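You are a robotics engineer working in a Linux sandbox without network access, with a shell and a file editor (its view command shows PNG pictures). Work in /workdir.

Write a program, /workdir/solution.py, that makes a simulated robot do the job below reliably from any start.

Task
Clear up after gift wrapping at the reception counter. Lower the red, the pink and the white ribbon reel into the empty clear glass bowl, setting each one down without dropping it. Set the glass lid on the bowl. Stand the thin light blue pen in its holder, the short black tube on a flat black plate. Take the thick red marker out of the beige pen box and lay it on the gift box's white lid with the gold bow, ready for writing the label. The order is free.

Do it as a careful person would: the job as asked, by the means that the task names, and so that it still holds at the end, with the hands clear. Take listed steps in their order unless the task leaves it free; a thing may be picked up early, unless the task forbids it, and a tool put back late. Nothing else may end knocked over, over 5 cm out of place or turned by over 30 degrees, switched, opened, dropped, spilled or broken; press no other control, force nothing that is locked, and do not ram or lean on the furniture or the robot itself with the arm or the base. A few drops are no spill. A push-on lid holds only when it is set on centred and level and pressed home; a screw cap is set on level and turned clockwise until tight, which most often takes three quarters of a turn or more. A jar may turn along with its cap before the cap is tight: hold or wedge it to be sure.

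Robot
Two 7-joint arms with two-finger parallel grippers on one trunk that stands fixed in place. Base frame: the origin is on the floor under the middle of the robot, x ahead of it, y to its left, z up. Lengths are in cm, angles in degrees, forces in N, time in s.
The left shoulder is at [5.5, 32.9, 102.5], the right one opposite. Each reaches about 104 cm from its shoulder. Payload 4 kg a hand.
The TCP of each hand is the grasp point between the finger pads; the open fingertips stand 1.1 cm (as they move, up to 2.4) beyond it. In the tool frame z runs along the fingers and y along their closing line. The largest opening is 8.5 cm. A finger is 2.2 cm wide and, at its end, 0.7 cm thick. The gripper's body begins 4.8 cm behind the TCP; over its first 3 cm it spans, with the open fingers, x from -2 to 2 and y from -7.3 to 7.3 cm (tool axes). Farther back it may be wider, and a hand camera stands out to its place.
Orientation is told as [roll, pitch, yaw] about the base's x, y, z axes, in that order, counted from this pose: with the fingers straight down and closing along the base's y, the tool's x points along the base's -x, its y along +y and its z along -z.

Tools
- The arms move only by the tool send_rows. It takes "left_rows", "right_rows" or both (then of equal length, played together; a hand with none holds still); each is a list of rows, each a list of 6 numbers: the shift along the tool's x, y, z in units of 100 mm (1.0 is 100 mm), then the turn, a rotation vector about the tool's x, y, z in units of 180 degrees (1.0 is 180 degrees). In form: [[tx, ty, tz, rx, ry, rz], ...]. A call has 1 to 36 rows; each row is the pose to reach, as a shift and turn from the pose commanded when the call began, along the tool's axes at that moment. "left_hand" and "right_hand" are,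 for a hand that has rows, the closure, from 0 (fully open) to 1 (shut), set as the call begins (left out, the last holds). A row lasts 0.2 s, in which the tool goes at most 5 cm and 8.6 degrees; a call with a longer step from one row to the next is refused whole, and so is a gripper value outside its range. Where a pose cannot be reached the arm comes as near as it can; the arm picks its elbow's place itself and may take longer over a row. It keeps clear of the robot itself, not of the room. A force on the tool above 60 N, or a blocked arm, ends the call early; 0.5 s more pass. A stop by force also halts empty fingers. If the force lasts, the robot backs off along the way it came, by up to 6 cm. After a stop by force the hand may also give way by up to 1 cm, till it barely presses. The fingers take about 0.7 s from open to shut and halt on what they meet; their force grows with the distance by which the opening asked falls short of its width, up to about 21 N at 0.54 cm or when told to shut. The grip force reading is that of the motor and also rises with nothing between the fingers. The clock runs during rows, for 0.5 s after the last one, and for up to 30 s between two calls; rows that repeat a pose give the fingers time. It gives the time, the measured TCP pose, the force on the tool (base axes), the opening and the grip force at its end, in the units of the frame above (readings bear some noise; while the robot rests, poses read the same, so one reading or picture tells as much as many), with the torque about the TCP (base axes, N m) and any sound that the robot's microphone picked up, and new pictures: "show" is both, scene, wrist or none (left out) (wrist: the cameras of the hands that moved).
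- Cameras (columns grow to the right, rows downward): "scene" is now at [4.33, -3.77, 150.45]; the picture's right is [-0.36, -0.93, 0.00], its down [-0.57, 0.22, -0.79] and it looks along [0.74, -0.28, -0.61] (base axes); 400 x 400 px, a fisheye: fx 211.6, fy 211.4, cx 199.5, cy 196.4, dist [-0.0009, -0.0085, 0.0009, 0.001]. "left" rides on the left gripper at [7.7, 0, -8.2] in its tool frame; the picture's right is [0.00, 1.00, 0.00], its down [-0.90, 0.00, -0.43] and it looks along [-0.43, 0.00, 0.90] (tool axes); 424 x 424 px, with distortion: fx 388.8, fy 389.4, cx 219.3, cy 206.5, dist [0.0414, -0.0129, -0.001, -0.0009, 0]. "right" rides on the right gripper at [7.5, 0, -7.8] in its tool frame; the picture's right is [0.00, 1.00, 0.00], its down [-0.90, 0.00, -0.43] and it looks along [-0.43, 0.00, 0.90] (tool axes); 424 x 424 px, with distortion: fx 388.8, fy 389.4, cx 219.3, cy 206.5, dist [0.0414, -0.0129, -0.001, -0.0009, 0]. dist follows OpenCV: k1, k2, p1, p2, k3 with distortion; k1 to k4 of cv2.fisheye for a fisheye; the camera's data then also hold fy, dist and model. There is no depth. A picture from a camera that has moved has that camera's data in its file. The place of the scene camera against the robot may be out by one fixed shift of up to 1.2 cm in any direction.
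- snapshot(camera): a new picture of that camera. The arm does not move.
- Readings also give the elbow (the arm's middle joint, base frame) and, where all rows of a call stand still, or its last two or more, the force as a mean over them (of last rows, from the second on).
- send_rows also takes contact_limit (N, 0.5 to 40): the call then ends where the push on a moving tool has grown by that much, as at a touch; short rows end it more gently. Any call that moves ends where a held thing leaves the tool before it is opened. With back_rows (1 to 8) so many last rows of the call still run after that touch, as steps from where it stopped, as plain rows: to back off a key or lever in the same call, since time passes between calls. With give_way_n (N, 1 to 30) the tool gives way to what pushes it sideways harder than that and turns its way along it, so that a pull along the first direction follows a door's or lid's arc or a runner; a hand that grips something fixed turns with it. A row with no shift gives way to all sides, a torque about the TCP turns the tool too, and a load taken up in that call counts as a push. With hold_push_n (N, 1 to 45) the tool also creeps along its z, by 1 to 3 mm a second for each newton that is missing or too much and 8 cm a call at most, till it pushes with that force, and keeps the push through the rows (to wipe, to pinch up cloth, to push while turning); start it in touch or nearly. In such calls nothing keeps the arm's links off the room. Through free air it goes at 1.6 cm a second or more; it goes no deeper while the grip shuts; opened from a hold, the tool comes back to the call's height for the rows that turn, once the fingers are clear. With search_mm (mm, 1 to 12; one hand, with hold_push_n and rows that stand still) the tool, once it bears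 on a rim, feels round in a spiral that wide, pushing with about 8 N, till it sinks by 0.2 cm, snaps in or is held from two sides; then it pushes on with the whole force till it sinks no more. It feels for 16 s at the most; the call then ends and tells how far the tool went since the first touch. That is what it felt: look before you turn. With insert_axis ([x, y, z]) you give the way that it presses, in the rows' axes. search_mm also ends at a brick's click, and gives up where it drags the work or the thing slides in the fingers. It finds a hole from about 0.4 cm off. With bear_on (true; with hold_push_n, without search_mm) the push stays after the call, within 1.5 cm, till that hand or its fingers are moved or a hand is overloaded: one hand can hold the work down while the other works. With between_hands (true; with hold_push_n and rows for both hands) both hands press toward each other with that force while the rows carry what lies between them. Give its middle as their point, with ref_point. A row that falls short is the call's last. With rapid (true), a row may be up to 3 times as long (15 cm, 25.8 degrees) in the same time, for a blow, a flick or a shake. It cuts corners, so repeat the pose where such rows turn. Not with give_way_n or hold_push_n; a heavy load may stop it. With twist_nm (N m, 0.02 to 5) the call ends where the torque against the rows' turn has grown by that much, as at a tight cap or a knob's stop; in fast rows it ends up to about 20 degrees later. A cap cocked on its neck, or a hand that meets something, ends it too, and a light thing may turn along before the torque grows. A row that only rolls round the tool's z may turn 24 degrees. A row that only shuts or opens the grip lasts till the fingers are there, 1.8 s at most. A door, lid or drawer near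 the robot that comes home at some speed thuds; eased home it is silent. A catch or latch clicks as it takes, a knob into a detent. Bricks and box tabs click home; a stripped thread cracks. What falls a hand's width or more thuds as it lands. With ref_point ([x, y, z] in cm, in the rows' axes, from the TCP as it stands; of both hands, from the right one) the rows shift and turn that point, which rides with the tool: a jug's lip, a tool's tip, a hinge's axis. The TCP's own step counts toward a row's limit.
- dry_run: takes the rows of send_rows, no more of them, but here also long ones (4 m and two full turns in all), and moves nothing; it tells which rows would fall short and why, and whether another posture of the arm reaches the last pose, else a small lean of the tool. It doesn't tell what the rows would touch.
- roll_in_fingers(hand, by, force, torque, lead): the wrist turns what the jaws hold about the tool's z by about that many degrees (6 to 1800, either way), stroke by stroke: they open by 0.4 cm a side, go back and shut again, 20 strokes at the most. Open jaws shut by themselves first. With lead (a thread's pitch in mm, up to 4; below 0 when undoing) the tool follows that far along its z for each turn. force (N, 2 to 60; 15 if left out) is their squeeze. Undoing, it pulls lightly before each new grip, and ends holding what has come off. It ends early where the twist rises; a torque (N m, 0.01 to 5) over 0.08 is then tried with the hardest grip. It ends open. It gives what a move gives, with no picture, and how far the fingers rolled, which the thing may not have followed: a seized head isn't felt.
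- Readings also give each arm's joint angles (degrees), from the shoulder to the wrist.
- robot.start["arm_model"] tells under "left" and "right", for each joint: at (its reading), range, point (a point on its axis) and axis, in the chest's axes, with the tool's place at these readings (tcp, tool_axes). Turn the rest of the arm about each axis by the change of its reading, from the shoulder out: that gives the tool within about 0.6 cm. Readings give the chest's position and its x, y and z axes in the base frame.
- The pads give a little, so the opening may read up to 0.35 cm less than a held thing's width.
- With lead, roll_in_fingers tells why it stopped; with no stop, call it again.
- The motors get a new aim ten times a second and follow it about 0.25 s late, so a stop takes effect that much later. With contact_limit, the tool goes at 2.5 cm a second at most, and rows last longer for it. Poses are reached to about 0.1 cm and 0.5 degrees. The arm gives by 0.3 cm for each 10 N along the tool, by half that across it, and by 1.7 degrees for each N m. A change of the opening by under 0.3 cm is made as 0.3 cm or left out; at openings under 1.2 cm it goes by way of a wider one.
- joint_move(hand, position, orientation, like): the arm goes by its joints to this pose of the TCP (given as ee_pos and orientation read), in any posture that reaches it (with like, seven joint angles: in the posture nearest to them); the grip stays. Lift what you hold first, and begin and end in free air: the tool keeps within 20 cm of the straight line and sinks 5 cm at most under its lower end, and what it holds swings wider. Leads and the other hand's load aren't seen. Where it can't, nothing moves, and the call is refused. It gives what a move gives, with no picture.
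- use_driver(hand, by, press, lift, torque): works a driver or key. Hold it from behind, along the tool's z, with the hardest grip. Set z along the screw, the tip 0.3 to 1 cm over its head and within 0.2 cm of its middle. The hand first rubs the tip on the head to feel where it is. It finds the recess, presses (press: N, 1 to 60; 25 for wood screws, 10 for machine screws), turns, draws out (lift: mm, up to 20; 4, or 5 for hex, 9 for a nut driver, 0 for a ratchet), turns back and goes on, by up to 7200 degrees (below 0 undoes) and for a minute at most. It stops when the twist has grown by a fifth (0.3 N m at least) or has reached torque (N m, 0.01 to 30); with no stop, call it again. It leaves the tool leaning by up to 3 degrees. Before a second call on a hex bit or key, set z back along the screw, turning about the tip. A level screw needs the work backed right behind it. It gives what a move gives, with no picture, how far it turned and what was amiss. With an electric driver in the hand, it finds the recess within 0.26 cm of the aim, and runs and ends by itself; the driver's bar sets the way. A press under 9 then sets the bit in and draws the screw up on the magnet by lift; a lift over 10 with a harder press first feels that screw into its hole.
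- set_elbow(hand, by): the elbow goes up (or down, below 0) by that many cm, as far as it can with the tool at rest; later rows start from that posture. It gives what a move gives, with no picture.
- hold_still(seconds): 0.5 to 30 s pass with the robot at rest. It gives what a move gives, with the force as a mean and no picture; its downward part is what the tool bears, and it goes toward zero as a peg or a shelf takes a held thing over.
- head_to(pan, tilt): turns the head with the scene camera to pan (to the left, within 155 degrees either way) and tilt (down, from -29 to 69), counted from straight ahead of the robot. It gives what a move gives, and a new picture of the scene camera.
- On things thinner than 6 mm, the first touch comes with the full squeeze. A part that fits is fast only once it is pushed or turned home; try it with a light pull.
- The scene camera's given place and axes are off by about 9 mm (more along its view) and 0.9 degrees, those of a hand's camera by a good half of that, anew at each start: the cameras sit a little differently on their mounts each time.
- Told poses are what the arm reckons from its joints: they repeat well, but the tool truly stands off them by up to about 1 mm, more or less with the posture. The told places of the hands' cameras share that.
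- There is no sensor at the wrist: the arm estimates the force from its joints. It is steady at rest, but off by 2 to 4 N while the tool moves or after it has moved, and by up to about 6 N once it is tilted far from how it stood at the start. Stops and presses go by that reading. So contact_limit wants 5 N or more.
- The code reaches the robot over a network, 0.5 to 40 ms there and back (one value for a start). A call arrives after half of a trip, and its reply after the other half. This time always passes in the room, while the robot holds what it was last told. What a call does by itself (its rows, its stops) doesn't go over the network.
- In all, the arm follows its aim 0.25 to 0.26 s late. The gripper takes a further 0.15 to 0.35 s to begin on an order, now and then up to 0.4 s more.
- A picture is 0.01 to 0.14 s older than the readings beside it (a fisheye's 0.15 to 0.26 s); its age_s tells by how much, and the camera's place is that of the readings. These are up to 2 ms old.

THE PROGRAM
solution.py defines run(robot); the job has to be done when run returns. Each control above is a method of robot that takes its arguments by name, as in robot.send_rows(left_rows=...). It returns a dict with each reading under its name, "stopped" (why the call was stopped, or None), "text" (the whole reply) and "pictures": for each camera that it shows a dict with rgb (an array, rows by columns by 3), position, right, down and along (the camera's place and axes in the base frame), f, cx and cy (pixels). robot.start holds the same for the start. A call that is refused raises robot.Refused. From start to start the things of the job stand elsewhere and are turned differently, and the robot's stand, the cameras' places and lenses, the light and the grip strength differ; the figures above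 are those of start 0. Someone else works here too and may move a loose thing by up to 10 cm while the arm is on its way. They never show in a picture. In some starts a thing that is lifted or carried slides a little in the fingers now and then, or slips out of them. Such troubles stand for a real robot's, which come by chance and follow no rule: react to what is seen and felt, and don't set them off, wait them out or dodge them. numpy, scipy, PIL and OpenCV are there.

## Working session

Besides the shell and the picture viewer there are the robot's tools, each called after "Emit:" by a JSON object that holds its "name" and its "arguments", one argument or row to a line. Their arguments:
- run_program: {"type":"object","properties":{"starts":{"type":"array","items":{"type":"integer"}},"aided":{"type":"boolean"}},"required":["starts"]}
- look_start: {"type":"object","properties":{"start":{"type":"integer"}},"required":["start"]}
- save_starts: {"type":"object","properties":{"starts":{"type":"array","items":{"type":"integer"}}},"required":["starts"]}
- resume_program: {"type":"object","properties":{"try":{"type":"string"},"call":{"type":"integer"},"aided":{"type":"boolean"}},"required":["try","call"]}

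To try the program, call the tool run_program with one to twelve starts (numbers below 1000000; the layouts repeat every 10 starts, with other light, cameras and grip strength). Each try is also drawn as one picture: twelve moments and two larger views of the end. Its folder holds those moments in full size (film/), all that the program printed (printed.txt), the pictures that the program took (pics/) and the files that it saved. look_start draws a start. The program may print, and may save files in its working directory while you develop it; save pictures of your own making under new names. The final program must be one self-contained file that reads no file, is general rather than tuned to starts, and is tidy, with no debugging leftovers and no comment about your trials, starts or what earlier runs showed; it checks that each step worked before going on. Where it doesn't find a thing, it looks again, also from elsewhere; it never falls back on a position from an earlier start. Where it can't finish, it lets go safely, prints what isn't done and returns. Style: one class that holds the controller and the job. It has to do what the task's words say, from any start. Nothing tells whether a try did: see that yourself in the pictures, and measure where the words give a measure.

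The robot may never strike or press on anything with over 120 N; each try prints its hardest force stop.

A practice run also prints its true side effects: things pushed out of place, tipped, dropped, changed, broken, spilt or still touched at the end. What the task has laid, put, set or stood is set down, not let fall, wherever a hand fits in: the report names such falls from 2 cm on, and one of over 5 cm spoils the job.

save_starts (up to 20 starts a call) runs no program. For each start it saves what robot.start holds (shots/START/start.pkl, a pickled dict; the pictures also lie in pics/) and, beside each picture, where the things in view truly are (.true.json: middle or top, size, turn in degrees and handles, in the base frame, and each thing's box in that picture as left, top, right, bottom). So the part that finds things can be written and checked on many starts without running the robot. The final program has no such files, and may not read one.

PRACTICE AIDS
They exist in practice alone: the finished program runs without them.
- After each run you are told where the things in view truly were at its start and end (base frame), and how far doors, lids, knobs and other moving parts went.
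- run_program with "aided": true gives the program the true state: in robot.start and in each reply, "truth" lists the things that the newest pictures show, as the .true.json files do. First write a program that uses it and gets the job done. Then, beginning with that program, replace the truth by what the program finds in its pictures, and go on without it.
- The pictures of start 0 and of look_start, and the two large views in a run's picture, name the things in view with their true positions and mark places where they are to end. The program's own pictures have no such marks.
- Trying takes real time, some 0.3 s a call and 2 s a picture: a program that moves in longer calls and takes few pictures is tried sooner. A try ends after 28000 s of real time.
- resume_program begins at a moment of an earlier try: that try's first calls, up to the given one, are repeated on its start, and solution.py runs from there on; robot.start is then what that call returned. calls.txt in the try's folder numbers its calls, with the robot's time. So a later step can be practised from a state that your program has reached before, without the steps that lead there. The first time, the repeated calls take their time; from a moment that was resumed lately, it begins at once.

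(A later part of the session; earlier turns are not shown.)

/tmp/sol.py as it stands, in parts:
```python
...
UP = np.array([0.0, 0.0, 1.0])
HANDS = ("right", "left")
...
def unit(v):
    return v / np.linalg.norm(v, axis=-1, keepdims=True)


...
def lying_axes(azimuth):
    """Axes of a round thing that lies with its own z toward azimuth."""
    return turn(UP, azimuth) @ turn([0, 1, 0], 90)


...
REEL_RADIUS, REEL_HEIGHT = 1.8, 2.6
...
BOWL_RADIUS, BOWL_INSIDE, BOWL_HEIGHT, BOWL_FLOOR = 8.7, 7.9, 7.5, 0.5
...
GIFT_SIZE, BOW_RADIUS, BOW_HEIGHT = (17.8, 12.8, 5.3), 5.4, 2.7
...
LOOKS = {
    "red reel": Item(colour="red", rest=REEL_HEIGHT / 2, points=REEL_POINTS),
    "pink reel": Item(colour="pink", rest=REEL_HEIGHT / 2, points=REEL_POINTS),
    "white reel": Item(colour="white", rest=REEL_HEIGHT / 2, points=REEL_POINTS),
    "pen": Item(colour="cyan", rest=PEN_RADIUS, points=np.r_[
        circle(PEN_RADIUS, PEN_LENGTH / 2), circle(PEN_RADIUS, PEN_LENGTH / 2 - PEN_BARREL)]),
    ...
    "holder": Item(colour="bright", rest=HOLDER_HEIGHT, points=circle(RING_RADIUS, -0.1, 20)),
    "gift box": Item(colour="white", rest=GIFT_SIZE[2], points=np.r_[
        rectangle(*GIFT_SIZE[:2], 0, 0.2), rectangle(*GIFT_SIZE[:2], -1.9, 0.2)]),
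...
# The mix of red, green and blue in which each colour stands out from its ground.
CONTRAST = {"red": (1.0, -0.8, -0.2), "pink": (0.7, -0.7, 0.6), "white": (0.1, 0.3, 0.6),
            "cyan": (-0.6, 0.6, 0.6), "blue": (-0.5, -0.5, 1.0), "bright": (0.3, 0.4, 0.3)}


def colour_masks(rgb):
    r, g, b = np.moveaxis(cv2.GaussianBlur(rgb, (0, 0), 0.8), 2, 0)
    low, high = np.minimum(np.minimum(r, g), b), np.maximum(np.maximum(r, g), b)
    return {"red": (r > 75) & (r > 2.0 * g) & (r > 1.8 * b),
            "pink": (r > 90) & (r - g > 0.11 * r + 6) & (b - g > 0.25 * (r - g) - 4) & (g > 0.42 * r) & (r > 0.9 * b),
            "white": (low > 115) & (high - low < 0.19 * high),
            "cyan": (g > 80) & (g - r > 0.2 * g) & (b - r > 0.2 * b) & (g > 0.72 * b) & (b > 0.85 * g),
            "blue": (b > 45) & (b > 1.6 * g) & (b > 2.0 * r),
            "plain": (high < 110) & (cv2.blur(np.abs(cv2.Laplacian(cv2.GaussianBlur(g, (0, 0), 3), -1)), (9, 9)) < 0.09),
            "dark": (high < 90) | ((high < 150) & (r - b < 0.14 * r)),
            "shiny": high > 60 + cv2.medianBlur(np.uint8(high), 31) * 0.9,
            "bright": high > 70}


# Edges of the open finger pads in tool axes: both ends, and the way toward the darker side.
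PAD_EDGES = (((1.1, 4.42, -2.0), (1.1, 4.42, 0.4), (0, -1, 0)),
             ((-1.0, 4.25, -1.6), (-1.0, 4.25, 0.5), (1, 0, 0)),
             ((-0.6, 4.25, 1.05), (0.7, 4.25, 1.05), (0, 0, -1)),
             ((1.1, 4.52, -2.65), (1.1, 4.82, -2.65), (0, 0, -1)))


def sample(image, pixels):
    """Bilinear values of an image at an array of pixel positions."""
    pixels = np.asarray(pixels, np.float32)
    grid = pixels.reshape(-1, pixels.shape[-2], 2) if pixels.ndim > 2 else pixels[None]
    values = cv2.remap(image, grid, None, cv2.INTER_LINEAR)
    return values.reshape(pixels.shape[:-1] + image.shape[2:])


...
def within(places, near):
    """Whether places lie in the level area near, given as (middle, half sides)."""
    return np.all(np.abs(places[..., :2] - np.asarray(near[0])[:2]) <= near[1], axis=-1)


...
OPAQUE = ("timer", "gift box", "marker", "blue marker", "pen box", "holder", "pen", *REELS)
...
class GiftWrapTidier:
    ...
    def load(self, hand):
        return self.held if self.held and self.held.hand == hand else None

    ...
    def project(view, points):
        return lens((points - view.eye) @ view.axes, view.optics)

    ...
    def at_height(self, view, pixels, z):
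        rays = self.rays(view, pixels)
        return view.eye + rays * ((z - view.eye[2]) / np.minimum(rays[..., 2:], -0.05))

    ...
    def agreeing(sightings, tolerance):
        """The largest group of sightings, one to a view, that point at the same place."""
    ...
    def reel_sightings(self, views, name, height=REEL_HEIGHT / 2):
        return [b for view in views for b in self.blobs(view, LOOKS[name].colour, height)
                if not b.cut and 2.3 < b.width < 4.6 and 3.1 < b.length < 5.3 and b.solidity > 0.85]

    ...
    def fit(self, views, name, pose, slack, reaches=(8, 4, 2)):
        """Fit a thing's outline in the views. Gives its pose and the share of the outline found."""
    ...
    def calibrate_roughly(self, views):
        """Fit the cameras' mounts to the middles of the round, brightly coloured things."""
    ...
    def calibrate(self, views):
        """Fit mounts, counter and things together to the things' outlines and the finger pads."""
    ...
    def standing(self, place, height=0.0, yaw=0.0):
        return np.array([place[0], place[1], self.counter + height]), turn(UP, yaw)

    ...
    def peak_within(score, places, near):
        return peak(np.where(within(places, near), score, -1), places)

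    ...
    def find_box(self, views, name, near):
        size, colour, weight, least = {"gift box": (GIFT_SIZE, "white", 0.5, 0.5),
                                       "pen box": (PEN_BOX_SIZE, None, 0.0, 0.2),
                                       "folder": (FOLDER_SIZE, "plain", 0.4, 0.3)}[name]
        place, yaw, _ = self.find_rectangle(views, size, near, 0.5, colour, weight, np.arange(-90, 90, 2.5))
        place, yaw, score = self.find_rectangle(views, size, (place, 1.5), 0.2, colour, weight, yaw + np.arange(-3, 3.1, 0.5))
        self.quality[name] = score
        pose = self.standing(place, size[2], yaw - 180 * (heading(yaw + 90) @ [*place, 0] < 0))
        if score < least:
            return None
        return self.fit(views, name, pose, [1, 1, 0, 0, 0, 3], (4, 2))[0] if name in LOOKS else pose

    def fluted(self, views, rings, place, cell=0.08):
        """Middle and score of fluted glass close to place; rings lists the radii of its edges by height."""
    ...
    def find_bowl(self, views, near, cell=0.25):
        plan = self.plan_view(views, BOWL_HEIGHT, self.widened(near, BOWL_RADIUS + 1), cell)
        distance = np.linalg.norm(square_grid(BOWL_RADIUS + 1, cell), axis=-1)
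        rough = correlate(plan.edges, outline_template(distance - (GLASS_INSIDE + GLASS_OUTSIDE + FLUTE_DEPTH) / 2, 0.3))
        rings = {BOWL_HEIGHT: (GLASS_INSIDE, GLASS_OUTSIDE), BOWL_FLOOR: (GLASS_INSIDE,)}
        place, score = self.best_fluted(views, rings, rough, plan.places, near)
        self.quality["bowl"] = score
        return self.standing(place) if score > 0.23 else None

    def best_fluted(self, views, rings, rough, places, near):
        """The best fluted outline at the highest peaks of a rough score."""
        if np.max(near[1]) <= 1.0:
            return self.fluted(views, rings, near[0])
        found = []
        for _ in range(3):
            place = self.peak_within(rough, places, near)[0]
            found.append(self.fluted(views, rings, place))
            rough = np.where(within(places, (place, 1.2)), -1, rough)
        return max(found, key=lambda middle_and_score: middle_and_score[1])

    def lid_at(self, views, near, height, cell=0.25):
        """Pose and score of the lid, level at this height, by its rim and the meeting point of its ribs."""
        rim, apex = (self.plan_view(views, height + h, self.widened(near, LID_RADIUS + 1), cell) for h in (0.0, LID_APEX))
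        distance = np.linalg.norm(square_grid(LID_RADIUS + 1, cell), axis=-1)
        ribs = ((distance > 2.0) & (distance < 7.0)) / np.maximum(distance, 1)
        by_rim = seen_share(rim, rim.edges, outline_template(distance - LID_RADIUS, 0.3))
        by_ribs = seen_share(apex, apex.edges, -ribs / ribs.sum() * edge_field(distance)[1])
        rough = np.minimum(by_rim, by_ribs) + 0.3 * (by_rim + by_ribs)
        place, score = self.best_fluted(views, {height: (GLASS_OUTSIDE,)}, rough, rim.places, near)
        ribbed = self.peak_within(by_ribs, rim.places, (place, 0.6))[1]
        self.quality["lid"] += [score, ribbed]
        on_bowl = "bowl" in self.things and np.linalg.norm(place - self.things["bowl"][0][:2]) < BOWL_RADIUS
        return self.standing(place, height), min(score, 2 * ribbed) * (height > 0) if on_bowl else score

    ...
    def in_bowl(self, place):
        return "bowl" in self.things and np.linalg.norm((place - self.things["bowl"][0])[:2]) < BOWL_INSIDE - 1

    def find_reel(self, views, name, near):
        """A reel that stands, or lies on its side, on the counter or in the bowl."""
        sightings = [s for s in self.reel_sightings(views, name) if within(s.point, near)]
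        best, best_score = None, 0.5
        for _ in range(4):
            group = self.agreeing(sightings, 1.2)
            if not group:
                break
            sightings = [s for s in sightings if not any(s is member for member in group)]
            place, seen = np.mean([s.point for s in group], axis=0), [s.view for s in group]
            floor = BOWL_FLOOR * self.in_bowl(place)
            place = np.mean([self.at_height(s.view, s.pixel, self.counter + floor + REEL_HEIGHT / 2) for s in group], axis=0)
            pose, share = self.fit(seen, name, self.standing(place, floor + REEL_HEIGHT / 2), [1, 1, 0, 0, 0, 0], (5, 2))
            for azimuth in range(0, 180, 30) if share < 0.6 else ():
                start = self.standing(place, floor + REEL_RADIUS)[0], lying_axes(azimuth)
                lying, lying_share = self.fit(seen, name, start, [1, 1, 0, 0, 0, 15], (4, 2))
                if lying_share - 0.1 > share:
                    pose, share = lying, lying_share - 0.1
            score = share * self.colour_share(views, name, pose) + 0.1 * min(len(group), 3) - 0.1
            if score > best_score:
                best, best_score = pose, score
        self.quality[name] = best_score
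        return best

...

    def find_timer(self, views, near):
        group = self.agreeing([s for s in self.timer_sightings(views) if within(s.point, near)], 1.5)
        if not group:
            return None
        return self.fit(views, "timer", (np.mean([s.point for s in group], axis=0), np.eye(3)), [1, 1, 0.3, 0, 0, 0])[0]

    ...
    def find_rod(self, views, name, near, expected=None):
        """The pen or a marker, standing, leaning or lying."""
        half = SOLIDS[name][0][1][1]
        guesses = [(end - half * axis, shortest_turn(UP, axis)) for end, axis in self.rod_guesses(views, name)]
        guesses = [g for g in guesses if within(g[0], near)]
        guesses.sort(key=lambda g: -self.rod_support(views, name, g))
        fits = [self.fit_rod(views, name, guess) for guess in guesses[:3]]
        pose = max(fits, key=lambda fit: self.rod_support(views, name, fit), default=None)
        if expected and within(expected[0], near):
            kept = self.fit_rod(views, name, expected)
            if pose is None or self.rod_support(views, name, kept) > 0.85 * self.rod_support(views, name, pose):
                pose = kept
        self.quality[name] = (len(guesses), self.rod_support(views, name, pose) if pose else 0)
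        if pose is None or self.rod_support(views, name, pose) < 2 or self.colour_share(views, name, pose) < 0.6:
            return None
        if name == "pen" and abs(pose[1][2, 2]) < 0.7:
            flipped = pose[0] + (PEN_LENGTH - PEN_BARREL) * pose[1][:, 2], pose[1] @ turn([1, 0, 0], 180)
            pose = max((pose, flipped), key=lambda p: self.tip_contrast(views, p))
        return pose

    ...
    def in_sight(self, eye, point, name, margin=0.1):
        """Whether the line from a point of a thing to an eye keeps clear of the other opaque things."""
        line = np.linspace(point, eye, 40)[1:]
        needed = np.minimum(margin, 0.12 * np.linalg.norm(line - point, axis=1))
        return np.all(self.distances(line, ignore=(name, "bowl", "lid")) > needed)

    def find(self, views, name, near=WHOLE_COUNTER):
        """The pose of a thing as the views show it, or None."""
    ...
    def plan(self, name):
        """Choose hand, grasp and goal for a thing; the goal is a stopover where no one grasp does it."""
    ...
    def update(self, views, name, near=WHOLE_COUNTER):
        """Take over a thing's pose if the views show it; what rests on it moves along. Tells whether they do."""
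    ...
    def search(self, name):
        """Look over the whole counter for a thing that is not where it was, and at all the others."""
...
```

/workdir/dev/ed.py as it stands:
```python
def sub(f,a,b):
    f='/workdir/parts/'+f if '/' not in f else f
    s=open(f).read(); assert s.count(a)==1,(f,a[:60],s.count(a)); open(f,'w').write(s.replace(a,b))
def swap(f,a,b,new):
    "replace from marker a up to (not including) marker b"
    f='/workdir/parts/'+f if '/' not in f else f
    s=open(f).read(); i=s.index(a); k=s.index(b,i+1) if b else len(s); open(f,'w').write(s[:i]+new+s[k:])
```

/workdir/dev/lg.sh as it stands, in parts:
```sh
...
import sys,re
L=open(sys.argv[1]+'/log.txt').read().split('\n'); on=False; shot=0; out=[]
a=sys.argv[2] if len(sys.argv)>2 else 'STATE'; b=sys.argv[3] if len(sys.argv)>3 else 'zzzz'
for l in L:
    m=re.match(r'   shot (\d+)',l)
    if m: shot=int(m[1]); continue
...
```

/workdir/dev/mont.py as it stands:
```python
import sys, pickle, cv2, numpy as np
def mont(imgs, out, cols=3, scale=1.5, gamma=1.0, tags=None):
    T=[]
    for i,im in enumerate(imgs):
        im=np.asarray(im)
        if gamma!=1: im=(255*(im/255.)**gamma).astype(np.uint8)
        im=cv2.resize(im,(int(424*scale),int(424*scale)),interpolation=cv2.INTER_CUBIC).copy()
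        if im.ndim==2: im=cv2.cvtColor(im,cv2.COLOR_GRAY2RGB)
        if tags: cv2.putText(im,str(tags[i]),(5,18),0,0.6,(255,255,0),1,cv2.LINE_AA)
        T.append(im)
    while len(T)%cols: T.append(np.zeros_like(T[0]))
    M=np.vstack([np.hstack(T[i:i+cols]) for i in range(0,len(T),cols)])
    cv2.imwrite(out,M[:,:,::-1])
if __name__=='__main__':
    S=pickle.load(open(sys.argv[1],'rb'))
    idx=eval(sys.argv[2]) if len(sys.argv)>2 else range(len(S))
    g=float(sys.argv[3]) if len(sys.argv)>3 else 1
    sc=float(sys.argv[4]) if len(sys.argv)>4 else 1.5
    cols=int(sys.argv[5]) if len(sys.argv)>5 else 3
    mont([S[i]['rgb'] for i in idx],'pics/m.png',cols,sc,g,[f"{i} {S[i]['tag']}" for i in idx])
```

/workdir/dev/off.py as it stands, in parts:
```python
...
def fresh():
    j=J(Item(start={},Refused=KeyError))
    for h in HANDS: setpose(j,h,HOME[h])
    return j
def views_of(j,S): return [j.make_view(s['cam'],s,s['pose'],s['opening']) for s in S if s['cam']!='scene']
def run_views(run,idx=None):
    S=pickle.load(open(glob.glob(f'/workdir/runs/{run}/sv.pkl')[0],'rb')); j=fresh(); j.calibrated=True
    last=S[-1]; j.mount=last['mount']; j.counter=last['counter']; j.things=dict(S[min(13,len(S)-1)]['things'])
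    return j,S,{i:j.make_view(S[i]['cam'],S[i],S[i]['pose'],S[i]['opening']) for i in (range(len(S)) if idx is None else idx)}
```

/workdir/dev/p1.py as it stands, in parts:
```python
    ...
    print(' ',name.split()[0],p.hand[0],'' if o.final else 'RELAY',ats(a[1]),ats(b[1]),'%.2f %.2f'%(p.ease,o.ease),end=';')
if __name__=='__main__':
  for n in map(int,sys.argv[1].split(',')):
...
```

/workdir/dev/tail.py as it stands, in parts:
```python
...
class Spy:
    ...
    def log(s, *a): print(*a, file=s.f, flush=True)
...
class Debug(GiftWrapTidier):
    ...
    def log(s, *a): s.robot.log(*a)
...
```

View /workdir/pics/m.png

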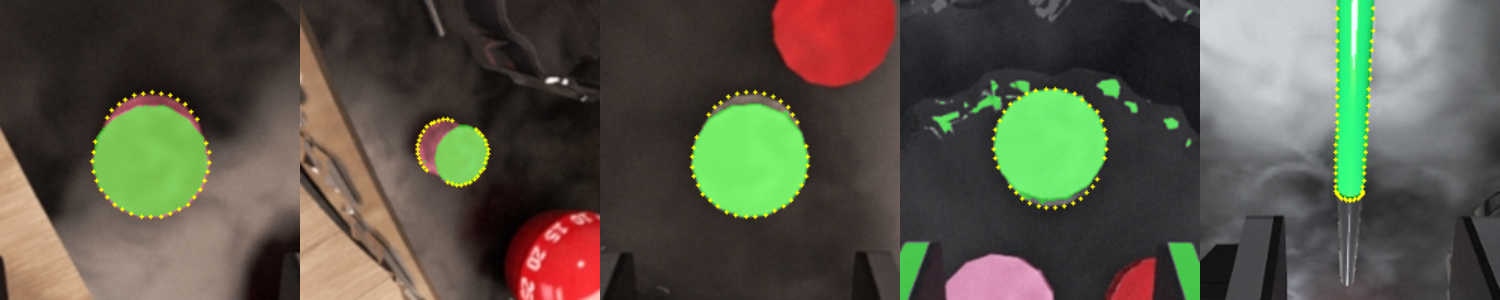

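```bash
cd /workdir; cat dev/data.py; ls runs; cat dev/t5.py | head -40
```

```text
import pickle,glob,numpy as np,json
def load(n):
    S=pickle.load(open(glob.glob(f'/workdir/runs/*_start{n}/sv.pkl')[-1],'rb'))
    T={}
    for s in S:
        for t in s['truth'] or []: T.setdefault(t['name'],{})[tuple(t.get('centre',t.get('top')))]=t
    r=json.load(open(f'/workdir/shots/{n%10}/pics/000_scene.true.json'))['things']
    r=[np.array(t['centre']) for t in r if t['name']=='ribbon spool']
    one=lambda k:list(T[k].values())[0]
    G={'red':r[0],'pink':r[1],'white':r[2]}
    for k,nm in dict(bowl='crystal bowl',lid='crystal lid',pen='desk pen',holder='penstand',gift='gift box lid',timer='red ball timer').items():
        t=one(nm); G[k]=np.array(t.get('centre',t.get('top'))); G[k+'_yaw']=t['yaw']
    o=G['timer']-[59,-31.2,102]
    G['marker']=o+[75.5,-37.3,108.6]; G['blue']=o+[78,-34.8,108.9]; G['box']=o+[78,-39.3,106.7]; G['folder']=o+[79,40.5,110.2]
    return S,G
ALL=[20,21,22,23,24,25,26,27,28,29,15,17]
002_start1
003_start0
004_start4
005_start15
005_start17
005_start20
005_start21
005_start22
005_start23
005_start24
005_start25
005_start26
005_start27
005_start28
005_start29
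006_start20
007_start20
007_start28
008_start20
009_start20
010_start20
011_start20
012_start20
013_start31
013_start34
013_start35
013_start38
from off import *
for run,G,sets in (('007_start20',dict(bowl=(67,-11.6),lid=(73,9)),[range(13),[14],[17],[20],[23],[15,16]]),('007_start28',None,[range(13),[14],[17]])):
    j,S,V=run_views(run)
    if G is None: g=load(28 if 0 else 8+20)[1] if 0 else None
    if G is None:
        import json; T={t['name']:t.get('centre') for t in json.load(open('/workdir/shots/8/pics/000_scene.true.json'))['things']}; G=dict(bowl=T['crystal bowl'][:2],lid=T['crystal lid'][:2])
    for idx in sets:
        vs=[V[i] for i in idx]
        for name in ('bowl','lid'):
            if name=='lid' and len(vs)<5: continue
            t=time.time(); c=np.array(G[name])
            p=j.find(vs,name,WHOLE_COUNTER if len(vs)>5 else (c+[.3,.3],0.9)); q=j.quality[name]; t=time.time()-t
            wrong=[]
            for d in ((2,0),(-2,0),(0,2),(0,-2),(3,3),(-4,2),(1,-6),(-7,-1),(5,7)):
                j.find(vs,name,(c+d,0.9)); wrong.append(np.ravel(j.quality[name])[-1])
            print(run,list(idx)[:2],name,None if p is None else p[0][:2]-c,np.round(q,2),np.round(wrong,2),'%.1fs'%t)
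```

```bash
cd /workdir/dev; cat > t8.py <<'EOF'
from off import *
import os
# cache: calibrated survey for each start
out={}
for d in sorted(glob.glob('/workdir/runs/005_start*')+glob.glob('/workdir/runs/013_start*')):
    S=[s for s in pickle.load(open(d+'/sv.pkl','rb')) if s['cam']!='scene'][:13 if '013' in d else 12]
    j=fresh(); V=views_of(j,S); j.calibrate_roughly(V)
    for n in OPAQUE: j.update(V,n)
    j.calibrate(V)
    out[d]=(S,dict(j.things),j.mount,j.counter)
pickle.dump(out,open('/tmp/surv.pkl','wb'))
EOF
time python3 t8.py; cat > t9.py <<'EOF'
from off import *
out=pickle.load(open('/tmp/surv.pkl','rb'))
ch=lambda c:np.array([c[0]/c[1],c[2]/c[1]])
for d,(S,th,mount,counter) in out.items():
    j=fresh(); j.calibrated=True; j.mount=mount; j.counter=counter; j.things=th; V=views_of(j,S)
    for h in HANDS:
        vs=[v for v in V if v.hand==h]
        px=np.vstack([v.rgb[::4,::4].reshape(-1,3) for v in vs]); g=px[(px.min(1)>35)&(px.max(1)<235)]
        L=np.log(g[:,[0,2]]/g[:,1:2]); m=np.zeros(2)
        for w in (0.2,0.12,0.08,0.06): m=np.median(L[np.linalg.norm(L-m,axis=1)<w],axis=0)
        row=[d[-2:],h[0],np.exp(m),'%.0f'%np.median(px)]
        for n in ('white reel','pink reel','red reel'):
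            tops,sides=[],[]
            for v in vs:
                p=th[n][0]; e=unit((v.eye-p)*[1,1,0])
                for pt,lst in ((p+1.3*UP,tops),(p+1.6*e-0.2*UP,sides)):
                    q=j.project(v,pt[None])
                    if sample(v.free,q)[0]>.9 and j.in_sight(v.eye,pt,n): lst.append(sample(cv2.blur(v.rgb,(3,3)),q)[0])
            if tops and sides: row+=[n[:1],np.median(tops,0).astype(int),np.median(sides,0).astype(int)]
        print(*row)
EOF
python3 t9.py
```

```text
15 r [1.04 0.99] 60 w [254 253 251] [175 173 169] p [249 171 203] [186 111 136] r [220  61  66] [164  51  53]
15 l [1.03 0.98] 46 w [233 229 224] [193 193 189] p [219 150 177] [114  66  82] r [199  52  56] [92 42 44]
17 r [0.98 1.04] 56 p [234 174 205] [142  89 112] r [207  59  67] [158  52  59]
17 l [1.   1.04] 51 w [250 248 248] [175 175 178] p [253 198 224] [151  78 102] r [225  73  80] [116  44  47]
20 r [1.04 1.  ] 49 w [238 232 227] [172 167 161] p [220 137 168] [160  99 117] r [190  46  50] [142  44  46]
20 l [1.04 0.98] 50 w [241 237 229] [229 225 218] p [238 160 188] [124  65  79] r [218  56  60] [102  49  50]
21 r [1.07 0.95] 62 p [252 186 206] [175 114 134] r [229  65  66] [190  60  61]
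21 l [1.09 0.95] 59 w [254 250 245] [205 196 190] p [251 189 205] [148  73  87] r [236  68  69] [140  58  57]
22 r [1.   1.07] 66 w [251 252 254] [146 149 155] p [243 169 210] [172 106 135] r [216  57  67] [143  51  56]
22 l [0.94 1.1 ] 55 w [243 253 254] [206 216 224] p [233 174 220] [131  75 100] r [200  67  78] [91 42 47]
23 r [1.02 0.98] 67 w [253 254 254] [177 178 172] p [254 191 218] [185 110 128] r [231  71  75] [167  69  71]
23 l [1.07 0.95] 55 w [253 252 242] [201 191 179] p [254 185 202] [171  87  98] r [235  72  72] [130  58  54]
24 r [1.04 0.92] 53 p [210 142 187] [142  95 129] r [182  50  60] [163  69  78]
24 l [0.95 1.1 ] 54 w [227 235 245] [196 209 225] p [248 171 220] [165 100 137] r [214  58  68] [108  60  69]
25 r [1.09 0.97] 55 w [233 219 213] [143 133 129] p [239 151 177] [152  80 100] r [206  54  57] [157  47  48]
25 l [1.   1.03] 43 w [214 217 218] [154 158 162] p [202 136 168] [93 54 73] r [179  49  53] [115  43  46]
26 r [0.98 0.98] 60 w [246 250 249] [155 154 147] p [237 178 205] [164 107 129] r [212  61  65] [173  56  60]
26 l [1.   0.98] 54 w [240 241 237] [133 134 128] p [242 186 209] [125  66  81] r [211  62  66] [104  47  48]
27 r [0.97 1.11] 59 p [247 175 221] [141  86 113] r [216  63  75] [141  56  63]
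27 l [0.99 1.07] 49 w [224 223 225] [174 175 179] p [242 182 212] [121  65  85] r [215  76  84] [81 30 34]
28 r [1.06 0.99] 65 w [254 254 254] [160 153 148] p [254 195 217] [164  91 109] r [241  70  74] [158  64  66]
28 l [1.09 0.98] 60 w [254 252 248] [188 176 169] p [254 214 234] [179  90 110] r [253  80  84] [132  51  52]
29 r [1.02 1.  ] 63 p [252 180 210] [162  97 118] r [222  62  68] [169  56  61]
29 l [1.02 1.01] 52 w [234 231 229] [168 166 165] p [240 169 198] [116  63  76] r [211  59  64] [107  46  49]
31 r [1.   1.04] 61 p [233 184 211] [139  82 102] r [209  64  72] [126  46  50]
31 l [0.99 1.04] 71 w [254 254 254] [213 215 216] p [254 235 251] [157  85 110] r [248  86  95] [110  47  51]
34 r [0.99 1.  ] 62 p [249 174 208] [191 123 148] r [220  63  70] [178  70  74]
34 l [0.95 1.02] 52 w [219 229 231] [186 195 197] p [232 174 206] [136  79 100] r [202  61  68] [92 50 53]
35 r [1.12 0.94] 56 w [254 254 252] [183 165 150] p [253 171 196] [164  84  95] r [236  58  60] [112  35  34]
35 l [1.1  0.99] 52 w [254 253 254] [195 183 178] p [249 170 205] [94 47 63] r [236  62  66] [90 41 41]
38 r [1.03 0.99] 57 p [249 163 191] [176 100 120] r [218  58  61] [149  55  55]
38 l [0.97 1.03] 40 w [208 209 208] [159 162 162] p [215 154 181] [100  56  69] r [179  56  61] [73 30 31]
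real	1m11.460s
user	1m9.347s
sys	0m1.497s
```

```bash
cd /workdir/dev; cat > t9.py <<'EOF'
from off import *
out=pickle.load(open('/tmp/surv.pkl','rb'))
def mode(px,lo,hi):
    g=px[(px.min(1)>lo)&(px.max(1)<hi)]
    L=np.log(g[:,[0,2]]/g[:,1:2]); m=np.median(L,axis=0)
    return np.exp(m)
for d,(S,th,mount,counter) in out.items():
    j=fresh(); j.calibrated=True; j.mount=mount; j.counter=counter; j.things=th; V=views_of(j,S)
    row=[d[-2:]]
    for h in HANDS:
        vs=[v for v in V if v.hand==h]
        a=np.array([mode(cv2.blur(v.rgb,(5,5))[::4,::4].reshape(-1,3),20,100) for v in vs])
        b=np.array([mode(cv2.blur(v.rgb,(5,5))[cv2.dilate(v.free,np.ones((15,15)))==0],20,200) for v in vs])
        row+=['|',np.median(a,0),'%.3f'%np.abs(a-np.median(a,0)).max(),np.median(b,0),'%.3f'%np.abs(b-np.median(b,0)).max()]
    print(*row)
EOF
python3 t9.py
```

```text
15 | [1.05 0.98] 0.018 [1.08 0.97] 0.068 | [1.04 0.97] 0.013 [1.05 0.96] 0.023
17 | [1.   1.04] 0.013 [1.04 1.02] 0.077 | [1.01 1.04] 0.018 [1.04 1.03] 0.030
20 | [1.06 0.98] 0.014 [1.08 0.96] 0.058 | [1.05 0.97] 0.012 [1.07 0.95] 0.026
21 | [1.1  0.94] 0.025 [1.13 0.93] 0.094 | [1.1  0.94] 0.018 [1.13 0.93] 0.035
22 | [1.01 1.07] 0.009 [1.04 1.03] 0.038 | [0.95 1.1 ] 0.013 [0.98 1.07] 0.032
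23 | [1.03 0.97] 0.010 [1.05 0.93] 0.033 | [1.09 0.93] 0.015 [1.12 0.89] 0.040
24 | [0.92 1.1 ] 0.016 [0.93 1.08] 0.036 | [0.95 1.1 ] 0.024 [0.96 1.09] 0.022
25 | [1.13 0.96] 0.020 [1.14 0.95] 0.060 | [1.03 1.02] 0.021 [1.04 1.01] 0.029
26 | [0.99 0.98] 0.022 [1.02 0.96] 0.063 | [1.02 0.98] 0.012 [1.03 0.97] 0.023
27 | [0.98 1.11] 0.012 [1.02 1.09] 0.052 | [1.   1.07] 0.015 [1.03 1.05] 0.032
28 | [1.08 0.98] 0.014 [1.12 0.94] 0.064 | [1.11 0.98] 0.014 [1.12 0.96] 0.033
29 | [1.04 1.  ] 0.017 [1.07 0.97] 0.050 | [1.03 1.  ] 0.013 [1.06 0.98] 0.034
31 | [1.02 1.04] 0.019 [1.05 1.01] 0.073 | [1.   1.04] 0.016 [1.02 1.01] 0.044
34 | [1. 1.] 0.015 [1.03 0.97] 0.041 | [0.96 1.02] 0.012 [0.98 0.99] 0.025
35 | [1.17 0.92] 0.020 [1.21 0.9 ] 0.091 | [1.12 0.98] 0.013 [1.16 0.95] 0.029
38 | [1.07 0.97] 0.014 [1.08 0.94] 0.047 | [0.99 1.02] 0.014 [1.   0.99] 0.025
```

```bash
cd /workdir/dev; cat ed.py; python3 - <<'EOF'
from ed import *
swap('a_head','def colour_masks(rgb):','# Edges of the open finger pads','''def colour_masks(rgb):
    """Where a picture shows each colour. Its dim parts are taken as grey, and thin highlights are filled."""
    raw = cv2.GaussianBlur(rgb, (0, 0), 0.8) + 1
    dim = raw[(raw.min(axis=2) > 20) & (raw.max(axis=2) < 100)]
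    r, g, b = np.moveaxis(raw / (np.median(dim / dim[:, 1:2], axis=0) if len(dim) else 1), 2, 0)
    low, high = np.min([r, g, b], axis=0), np.max([r, g, b], axis=0)
    rosy = raw @ np.float32([0.5, -1, 0.5]) > 0.04 * high + 1
    cyan = (g > 80) & (g - r > 0.2 * g) & (b - r > 0.2 * b) & (g > 0.72 * b) & (b > 0.85 * g)
    return {"red": (r > 75) & (r > 2.0 * g) & (r > 1.8 * b) & (b - g < 0.2 * (r - g)),
            "pink": rosy & (r > 75) & (b - g > 0.2 * (r - g)) & (((r > 1.25 * g) & (r > b)) | (raw[..., 0] > 245)),
            "white": (low > 110) & (high - low < 0.19 * high) & ~rosy,
            "cyan": cv2.morphologyEx(np.uint8(cyan), cv2.MORPH_CLOSE, np.ones((7, 7), np.uint8)) > 0,
            "blue": (b > 45) & (b > 1.6 * g) & (b > 2.0 * r),
            "plain": (high < 110) & (cv2.blur(np.abs(cv2.Laplacian(cv2.GaussianBlur(g, (0, 0), 3), -1)), (9, 9)) < 0.09),
            "dark": (high < 90) | ((high < 150) & (r - b < 0.14 * r)),
            "shiny": high > 60 + cv2.medianBlur(np.uint8(np.minimum(high, 255)), 31) * 0.9,
            "bright": high > 70}


''')
EOF
cat > t10.py <<'EOF'
from off import *
ims=[]
for run,idx in [('013_start35',[18,19,61,3]),('013_start31',[24,34,8,55]),('013_start34',[2,7,9,11])]:
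    j,S,V=run_views(run,idx)
    for i in idx:
        v=V[i]; im=v.rgb*0.6
        for c,col in dict(red=(255,0,0),pink=(255,0,255),white=(255,255,0),cyan=(0,255,0)).items(): im[v.masks[c]]=col
        ims.append(im.astype(np.uint8))
mont(ims,'/workdir/pics/m.png',4,0.85)
EOF
python3 t10.py
```

```text
def sub(f,a,b):
    f='/workdir/parts/'+f if '/' not in f else f
    s=open(f).read(); assert s.count(a)==1,(f,a[:60],s.count(a)); open(f,'w').write(s.replace(a,b))
def swap(f,a,b,new):
    "replace from marker a up to (not including) marker b"
    f='/workdir/parts/'+f if '/' not in f else f
    s=open(f).read(); i=s.index(a); k=s.index(b,i+1) if b else len(s); open(f,'w').write(s[:i]+new+s[k:])Traceback (most recent call last):
  File "<stdin>", line 2, in <module>
  File "/workdir/dev/ed.py", line 7, in swap
    s=open(f).read(); i=s.index(a); k=s.index(b,i+1) if b else len(s); open(f,'w').write(s[:i]+new+s[k:])
      ~~~~^^^
FileNotFoundError: [Errno 2] No such file or directory: '/workdir/parts/a_head'
```

View /workdir/pics/m.png

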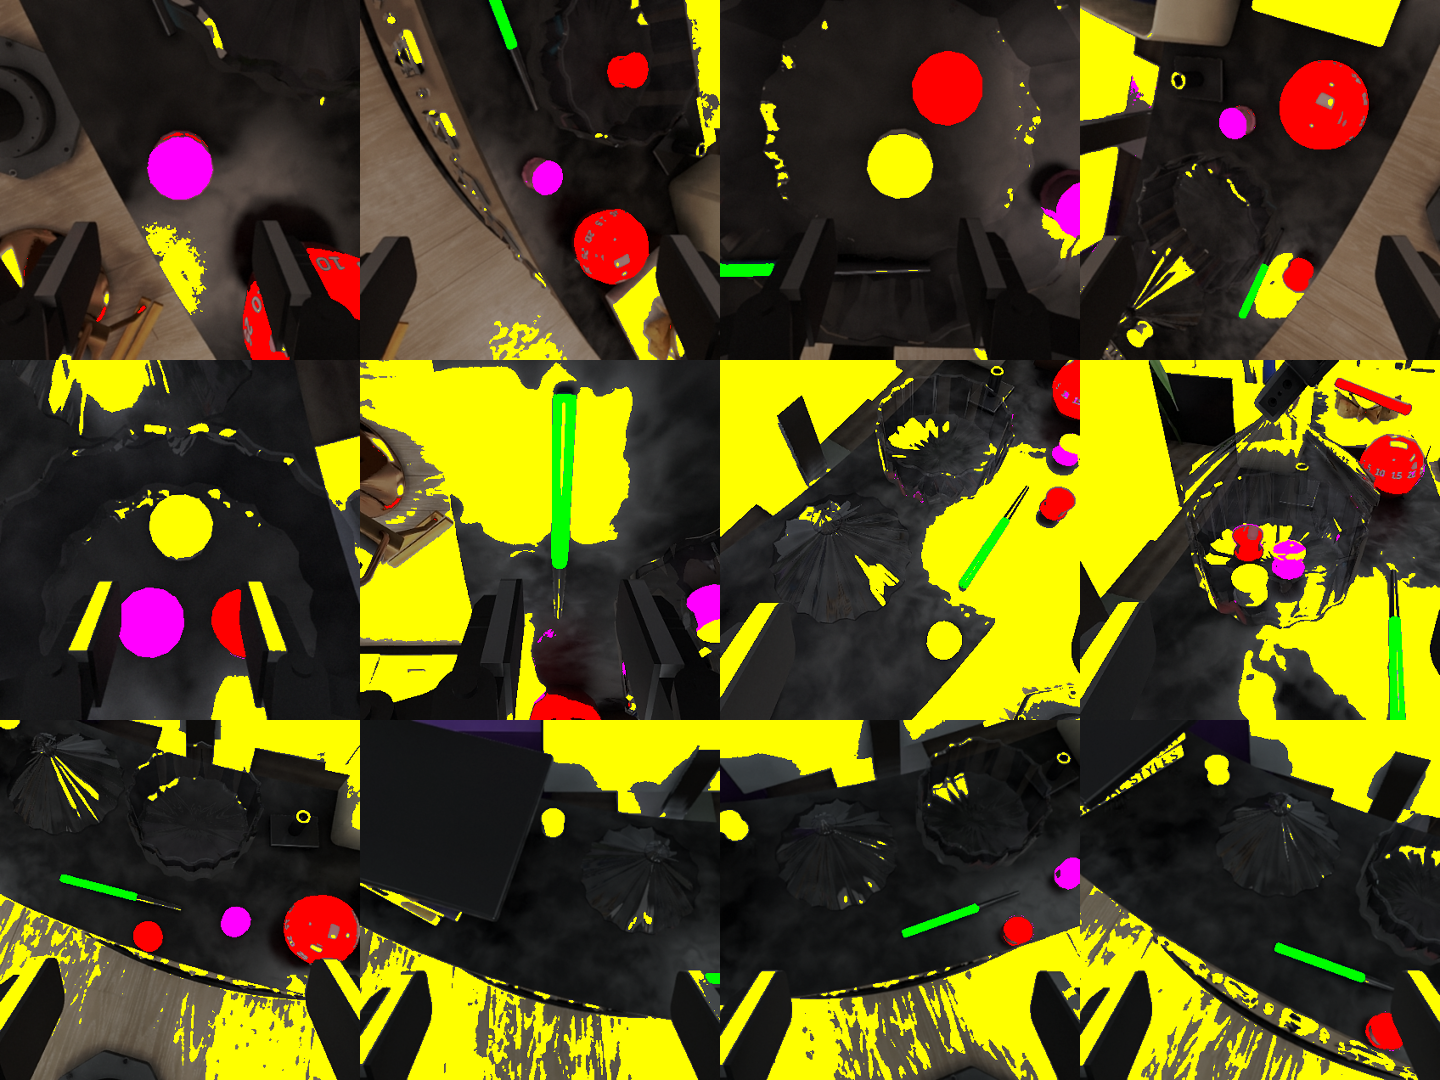

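```bash
cd /workdir/dev; sed -i "s#f='/workdir/parts/'+f if '/' not in f else f#f='/workdir/parts/'+f.replace('.py','')+'.py' if '/' not in f else f#" ed.py; cp -r ../parts /tmp/parts_v13; python3 - <<'EOF'
from ed import *
swap('a_head','def colour_masks(rgb):','# Edges of the open finger pads','''def colour_masks(rgb):
    """Where a picture shows each colour. Its dim parts are taken as grey, and thin highlights are filled."""
    raw = cv2.GaussianBlur(rgb, (0, 0), 0.8) + 1
    dim = raw[(raw.min(axis=2) > 20) & (raw.max(axis=2) < 100)]
    r, g, b = np.moveaxis(raw / (np.median(dim / dim[:, 1:2], axis=0) if len(dim) else 1), 2, 0)
    low, high = np.min([r, g, b], axis=0), np.max([r, g, b], axis=0)
    rosy = raw @ np.float32([0.5, -1, 0.5]) > 0.04 * high + 1
    cyan = (g > 80) & (g - r > 0.2 * g) & (b - r > 0.2 * b) & (g > 0.72 * b) & (b > 0.85 * g)
    return {"red": (r > 75) & (r > 2.0 * g) & (r > 1.8 * b) & (b - g < 0.2 * (r - g)),
            "pink": rosy & (r > 75) & (b - g > 0.2 * (r - g)) & (((r > 1.25 * g) & (r > b)) | (raw[..., 0] > 245)),
            "white": (low > 110) & (high - low < 0.19 * high) & ~rosy,
            "cyan": cv2.morphologyEx(np.uint8(cyan), cv2.MORPH_CLOSE, np.ones((7, 7), np.uint8)) > 0,
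            "blue": (b > 45) & (b > 1.6 * g) & (b > 2.0 * r),
            "plain": (high < 110) & (cv2.blur(np.abs(cv2.Laplacian(cv2.GaussianBlur(g, (0, 0), 3), -1)), (9, 9)) < 0.09),
            "dark": (high < 90) | ((high < 150) & (r - b < 0.14 * r)),
            "shiny": high > 60 + cv2.medianBlur(np.uint8(np.minimum(high, 255)), 31) * 0.9,
            "bright": high > 70}


''')
EOF
python3 t10.py
```

```text
(no output)
```

View /workdir/pics/m.png

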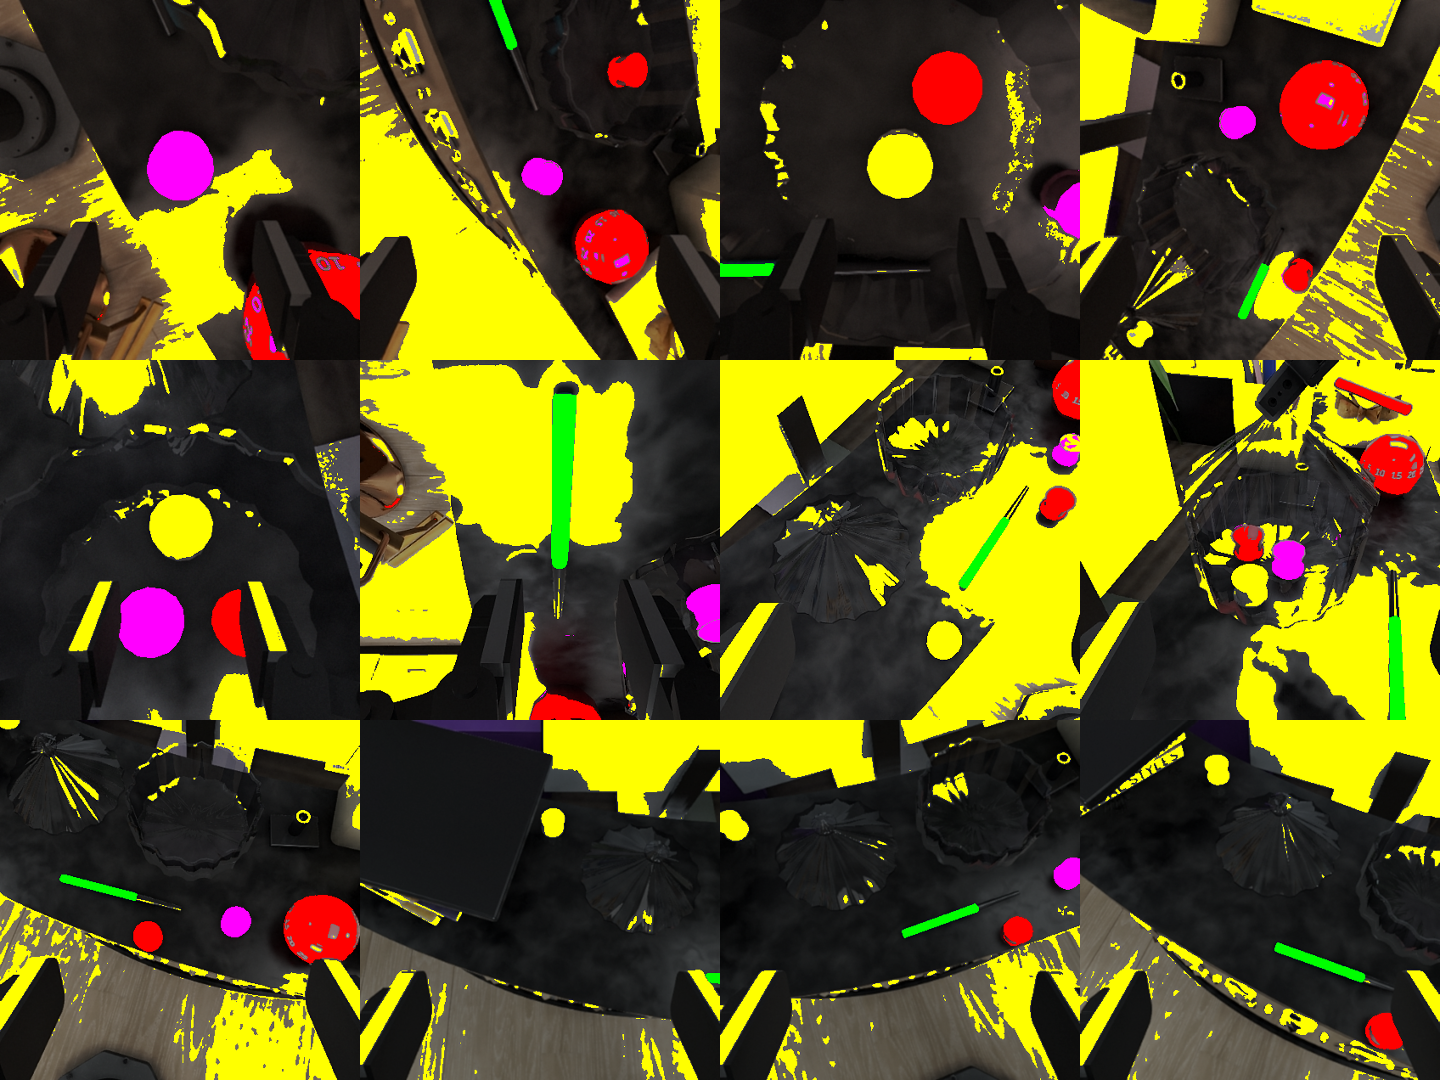

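```bash
cd /workdir/dev; python3 - <<'EOF'
from ed import *
sub('a_head','''    cyan = (g > 80)''','''    pale = (low > 110) & (high - low < 0.19 * high)
    cyan = (g > 80)''')
sub('a_head','''            "white": (low > 110) & (high - low < 0.19 * high) & ~rosy,
''','''            "pale": pale, "white": pale & ~rosy,
''')
sub('a_head','"gift box": Item(colour="white"','"gift box": Item(colour="pale"')
sub('a_head','''"white": (0.1, 0.3, 0.6),
            "cyan"''','''"white": (0.1, 0.3, 0.6), "pale": (0.1, 0.3, 0.6),
            "cyan"''')
sub('d_find','(GIFT_SIZE, "white", 0.5, 0.5)','(GIFT_SIZE, "pale", 0.5, 0.5)')
swap('d_find','    def find_reel(','    def find_timer(','''    def fit_reel(self, views, name, place):
        """Pose and share of the outline of a reel that stands, or lies on its side, about this place."""
        floor = BOWL_FLOOR * self.in_bowl(place)
        pose, share = self.fit(views, name, self.standing(place, floor + REEL_HEIGHT / 2), [1, 1, 0, 0, 0, 0], (7, 4, 2))
        for azimuth in range(0, 180, 30) if share < 0.6 else ():
            start = self.standing(place, floor + REEL_RADIUS)[0], lying_axes(azimuth)
            lying, lying_share = self.fit(views, name, start, [1, 1, 0, 0, 0, 15], (4, 2))
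            if lying_share - 0.1 > share:
                pose, share = lying, lying_share - 0.1
        return pose, share

    def find_reel(self, views, name, near):
        """A reel on the counter or in the bowl: where it was, or where patches of its colour agree."""
        guesses = [(place, [v for v in views if self.shows(v, place, name)]) for place in self.last_place(name, near)]
        sightings = [s for s in self.reel_sightings(views, name) if within(s.point, near)]
        while sightings and len(guesses) < 5:
            group = self.agreeing(sightings, 1.2)
            sightings = [s for s in sightings if not any(s is member for member in group)]
            height = self.counter + BOWL_FLOOR * self.in_bowl(group[0].point) + REEL_HEIGHT / 2
            guesses.append((np.mean([self.at_height(s.view, s.pixel, height) for s in group], axis=0), [s.view for s in group]))
        best, best_score = None, 0.5
        for place, seen in guesses:
            pose, share = self.fit_reel(seen, name, place)
            score = share * self.colour_share(views, name, pose) + 0.1 * min(len(seen), 3) - 0.1
            if score > best_score:
                best, best_score = pose, score
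        self.quality[name] = best_score
        return best

    def last_place(self, name, near):
        """The place where a thing was, as a list of guesses, if it is in the area near."""
        return [self.things[name][0]] if name in self.things and within(self.things[name][0], near) else []

    def shows(self, view, point, name):
        """Whether a point of a thing lies in a view, hidden neither by the fingers nor by other things."""
        return sample(view.free, self.project(view, point[None]))[0] > 0.9 and self.in_sight(view.eye, point, name)

    def colour_share(self, views, name, pose):
        """The share of a thing's axis, as far as the views show it, that has its colour."""
        top, bottom = LOOKS[name].points[[0, -1], 2]
        points = pose[0] + np.outer(np.linspace(top, bottom, 7)[1:-1], pose[1][:, 2])
        hits = [sample(view.masks[LOOKS[name].colour].astype(np.float32), self.project(view, point[None]))[0]
                for view in views for point in points if self.shows(view, point, name)]
        return np.mean(hits) if hits else 0.0

''')
sub('d_find','''        place, score = self.best_fluted(views, rings, rough, plan.places, near)''','''        place, score = self.best_fluted(views, "bowl", rings, rough, plan.places, near)''')
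swap('d_find','    def best_fluted(','    def lid_at(','''    def best_fluted(self, views, name, rings, rough, places, near):
        """The best fluted outline: where the thing was, or at the highest peaks of a rough score."""
        guesses = self.last_place(name, near)
        for _ in range(3):
            guesses.append(self.peak_within(rough, places, near)[0])
            rough = np.where(within(places, (guesses[-1], 1.2)), -1, rough)
        return max((self.fluted(views, rings, place) for place in guesses), key=lambda middle_and_score: middle_and_score[1])

''')
sub('d_find','self.best_fluted(views, {height','self.best_fluted(views, "lid", {height')
sub('d_find','self.colour_share(views, name, pose) < 0.6','self.colour_share(views, name, pose) < 0.5')
EOF
cat > rep.py <<'EOF'
# replay the logged 1/2-view finds of runs against truth: rep.py 'runglob' [name filter] ; prints only doubtful ones unless 'all'
from off import *
import re
TN={'bowl':'crystal bowl','lid':'crystal lid','pen':'desk pen','holder':'penstand','gift box':'gift box lid','marker':'marker'}
def cases(d):
    shot=0; out=[]
    for l in open(d+'/log.txt'):
        m=re.match(r'   shot (\d+)',l)
        if m: shot=int(m[1])
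        m=re.match(r'   find (\D+) ([123]) (None|\()',l)
        if m and (shot,m[1]) not in [c[:2] for c in out]: out.append((shot,m[1],int(m[2]),m[3]=='None'))
    return out
def truth(S,idx,name,near):
    key=TN.get(name,'ribbon spool')
    c=[np.array(t.get('centre',t.get('top'))) for i in idx for t in S[i]['truth'] or [] if t['name']==key or (name=='marker' and 'marker' in t['name'])]
    return min(c,key=lambda p:np.linalg.norm((p-near)[:2])) if c else None
if __name__=='__main__':
  for d in sorted(glob.glob('/workdir/runs/'+sys.argv[1])):
    S=pickle.load(open(d+'/sv.pkl','rb')); n_ok=0
    for shot,name,n,was in cases(d):
        if len(sys.argv)>2 and not re.search(sys.argv[2],name): continue
        s=S[shot]; j=fresh(); j.calibrated=True; j.mount=s['mount']; j.counter=s['counter']; j.things=dict(s['things'])
        if name not in j.things: continue
        idx=range(shot-n+1,shot+1); V=views_of(j,[S[i] for i in idx]); t=time.time()
        p=j.find(V,name,(j.things[name][0],2.0 if n==1 else 13)); t=time.time()-t
        g=truth(S,idx,name,j.things[name][0] if p is None else p[0])
        e=None if p is None or g is None else (p[0]-g)[:2]
        if e is None or np.linalg.norm(e)>0.3 or 'all' in sys.argv: print(d[-2:],shot,name,n,'was None' if was else '',e,np.round(np.ravel(j.quality.get(name,0)),2),'prior',None if g is None else (j.things[name][0]-g)[:2],'%.1fs'%t)
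        else: n_ok+=1
    print(d,n_ok,'fine')
EOF
time python3 rep.py '013*'
```

```text
31 28 gift box 1  [-0.73  0.11] [0.72] prior [-0.01  0.03] 0.4s
31 46 pen 1 was None [-0.1  -0.31] [ 1.  10.5] prior [-0.14 -0.24] 0.0s
31 56 bowl 2 was None None [0.23] prior [-0.02 -0.01] 1.6s
31 60 bowl 2 was None None [0.23] prior [ 0.02 -0.05] 1.5s
31 66 lid 2 was None None [ 0.28 -0.03  0.31  0.07] prior [0.05 0.08] 1.6s
/workdir/runs/013_start31 48 fine
34 83 lid 1  [0.51 0.06] [0.25 0.06] prior [ 0.25 -0.05] 0.6s
34 87 lid 2  [0.54 0.01] [ 0.31 -0.03  0.25  0.11] prior [0.46 0.02] 1.6s
/workdir/runs/013_start34 33 fine
35 68 pen 1  [-0.17 -0.37] [ 1.  10.5] prior [-0.05 -0.06] 0.0s
35 90 lid 2  [0.23 0.26] [ 0.24 -0.04  0.27  0.1 ] prior [0.23 0.03] 1.3s
/workdir/runs/013_start35 59 fine
38 158 pen 2 was None None [0. 0.] prior [  2.29 -22.05] 0.0s
38 360 pen 2 was None None [0. 0.] prior [  2.29 -22.05] 0.0s
38 562 pen 2 was None None [0. 0.] prior [  2.29 -22.05] 0.0s
/workdir/runs/013_start38 33 fine
real	1m13.726s
user	1m11.709s
sys	0m2.087s
```

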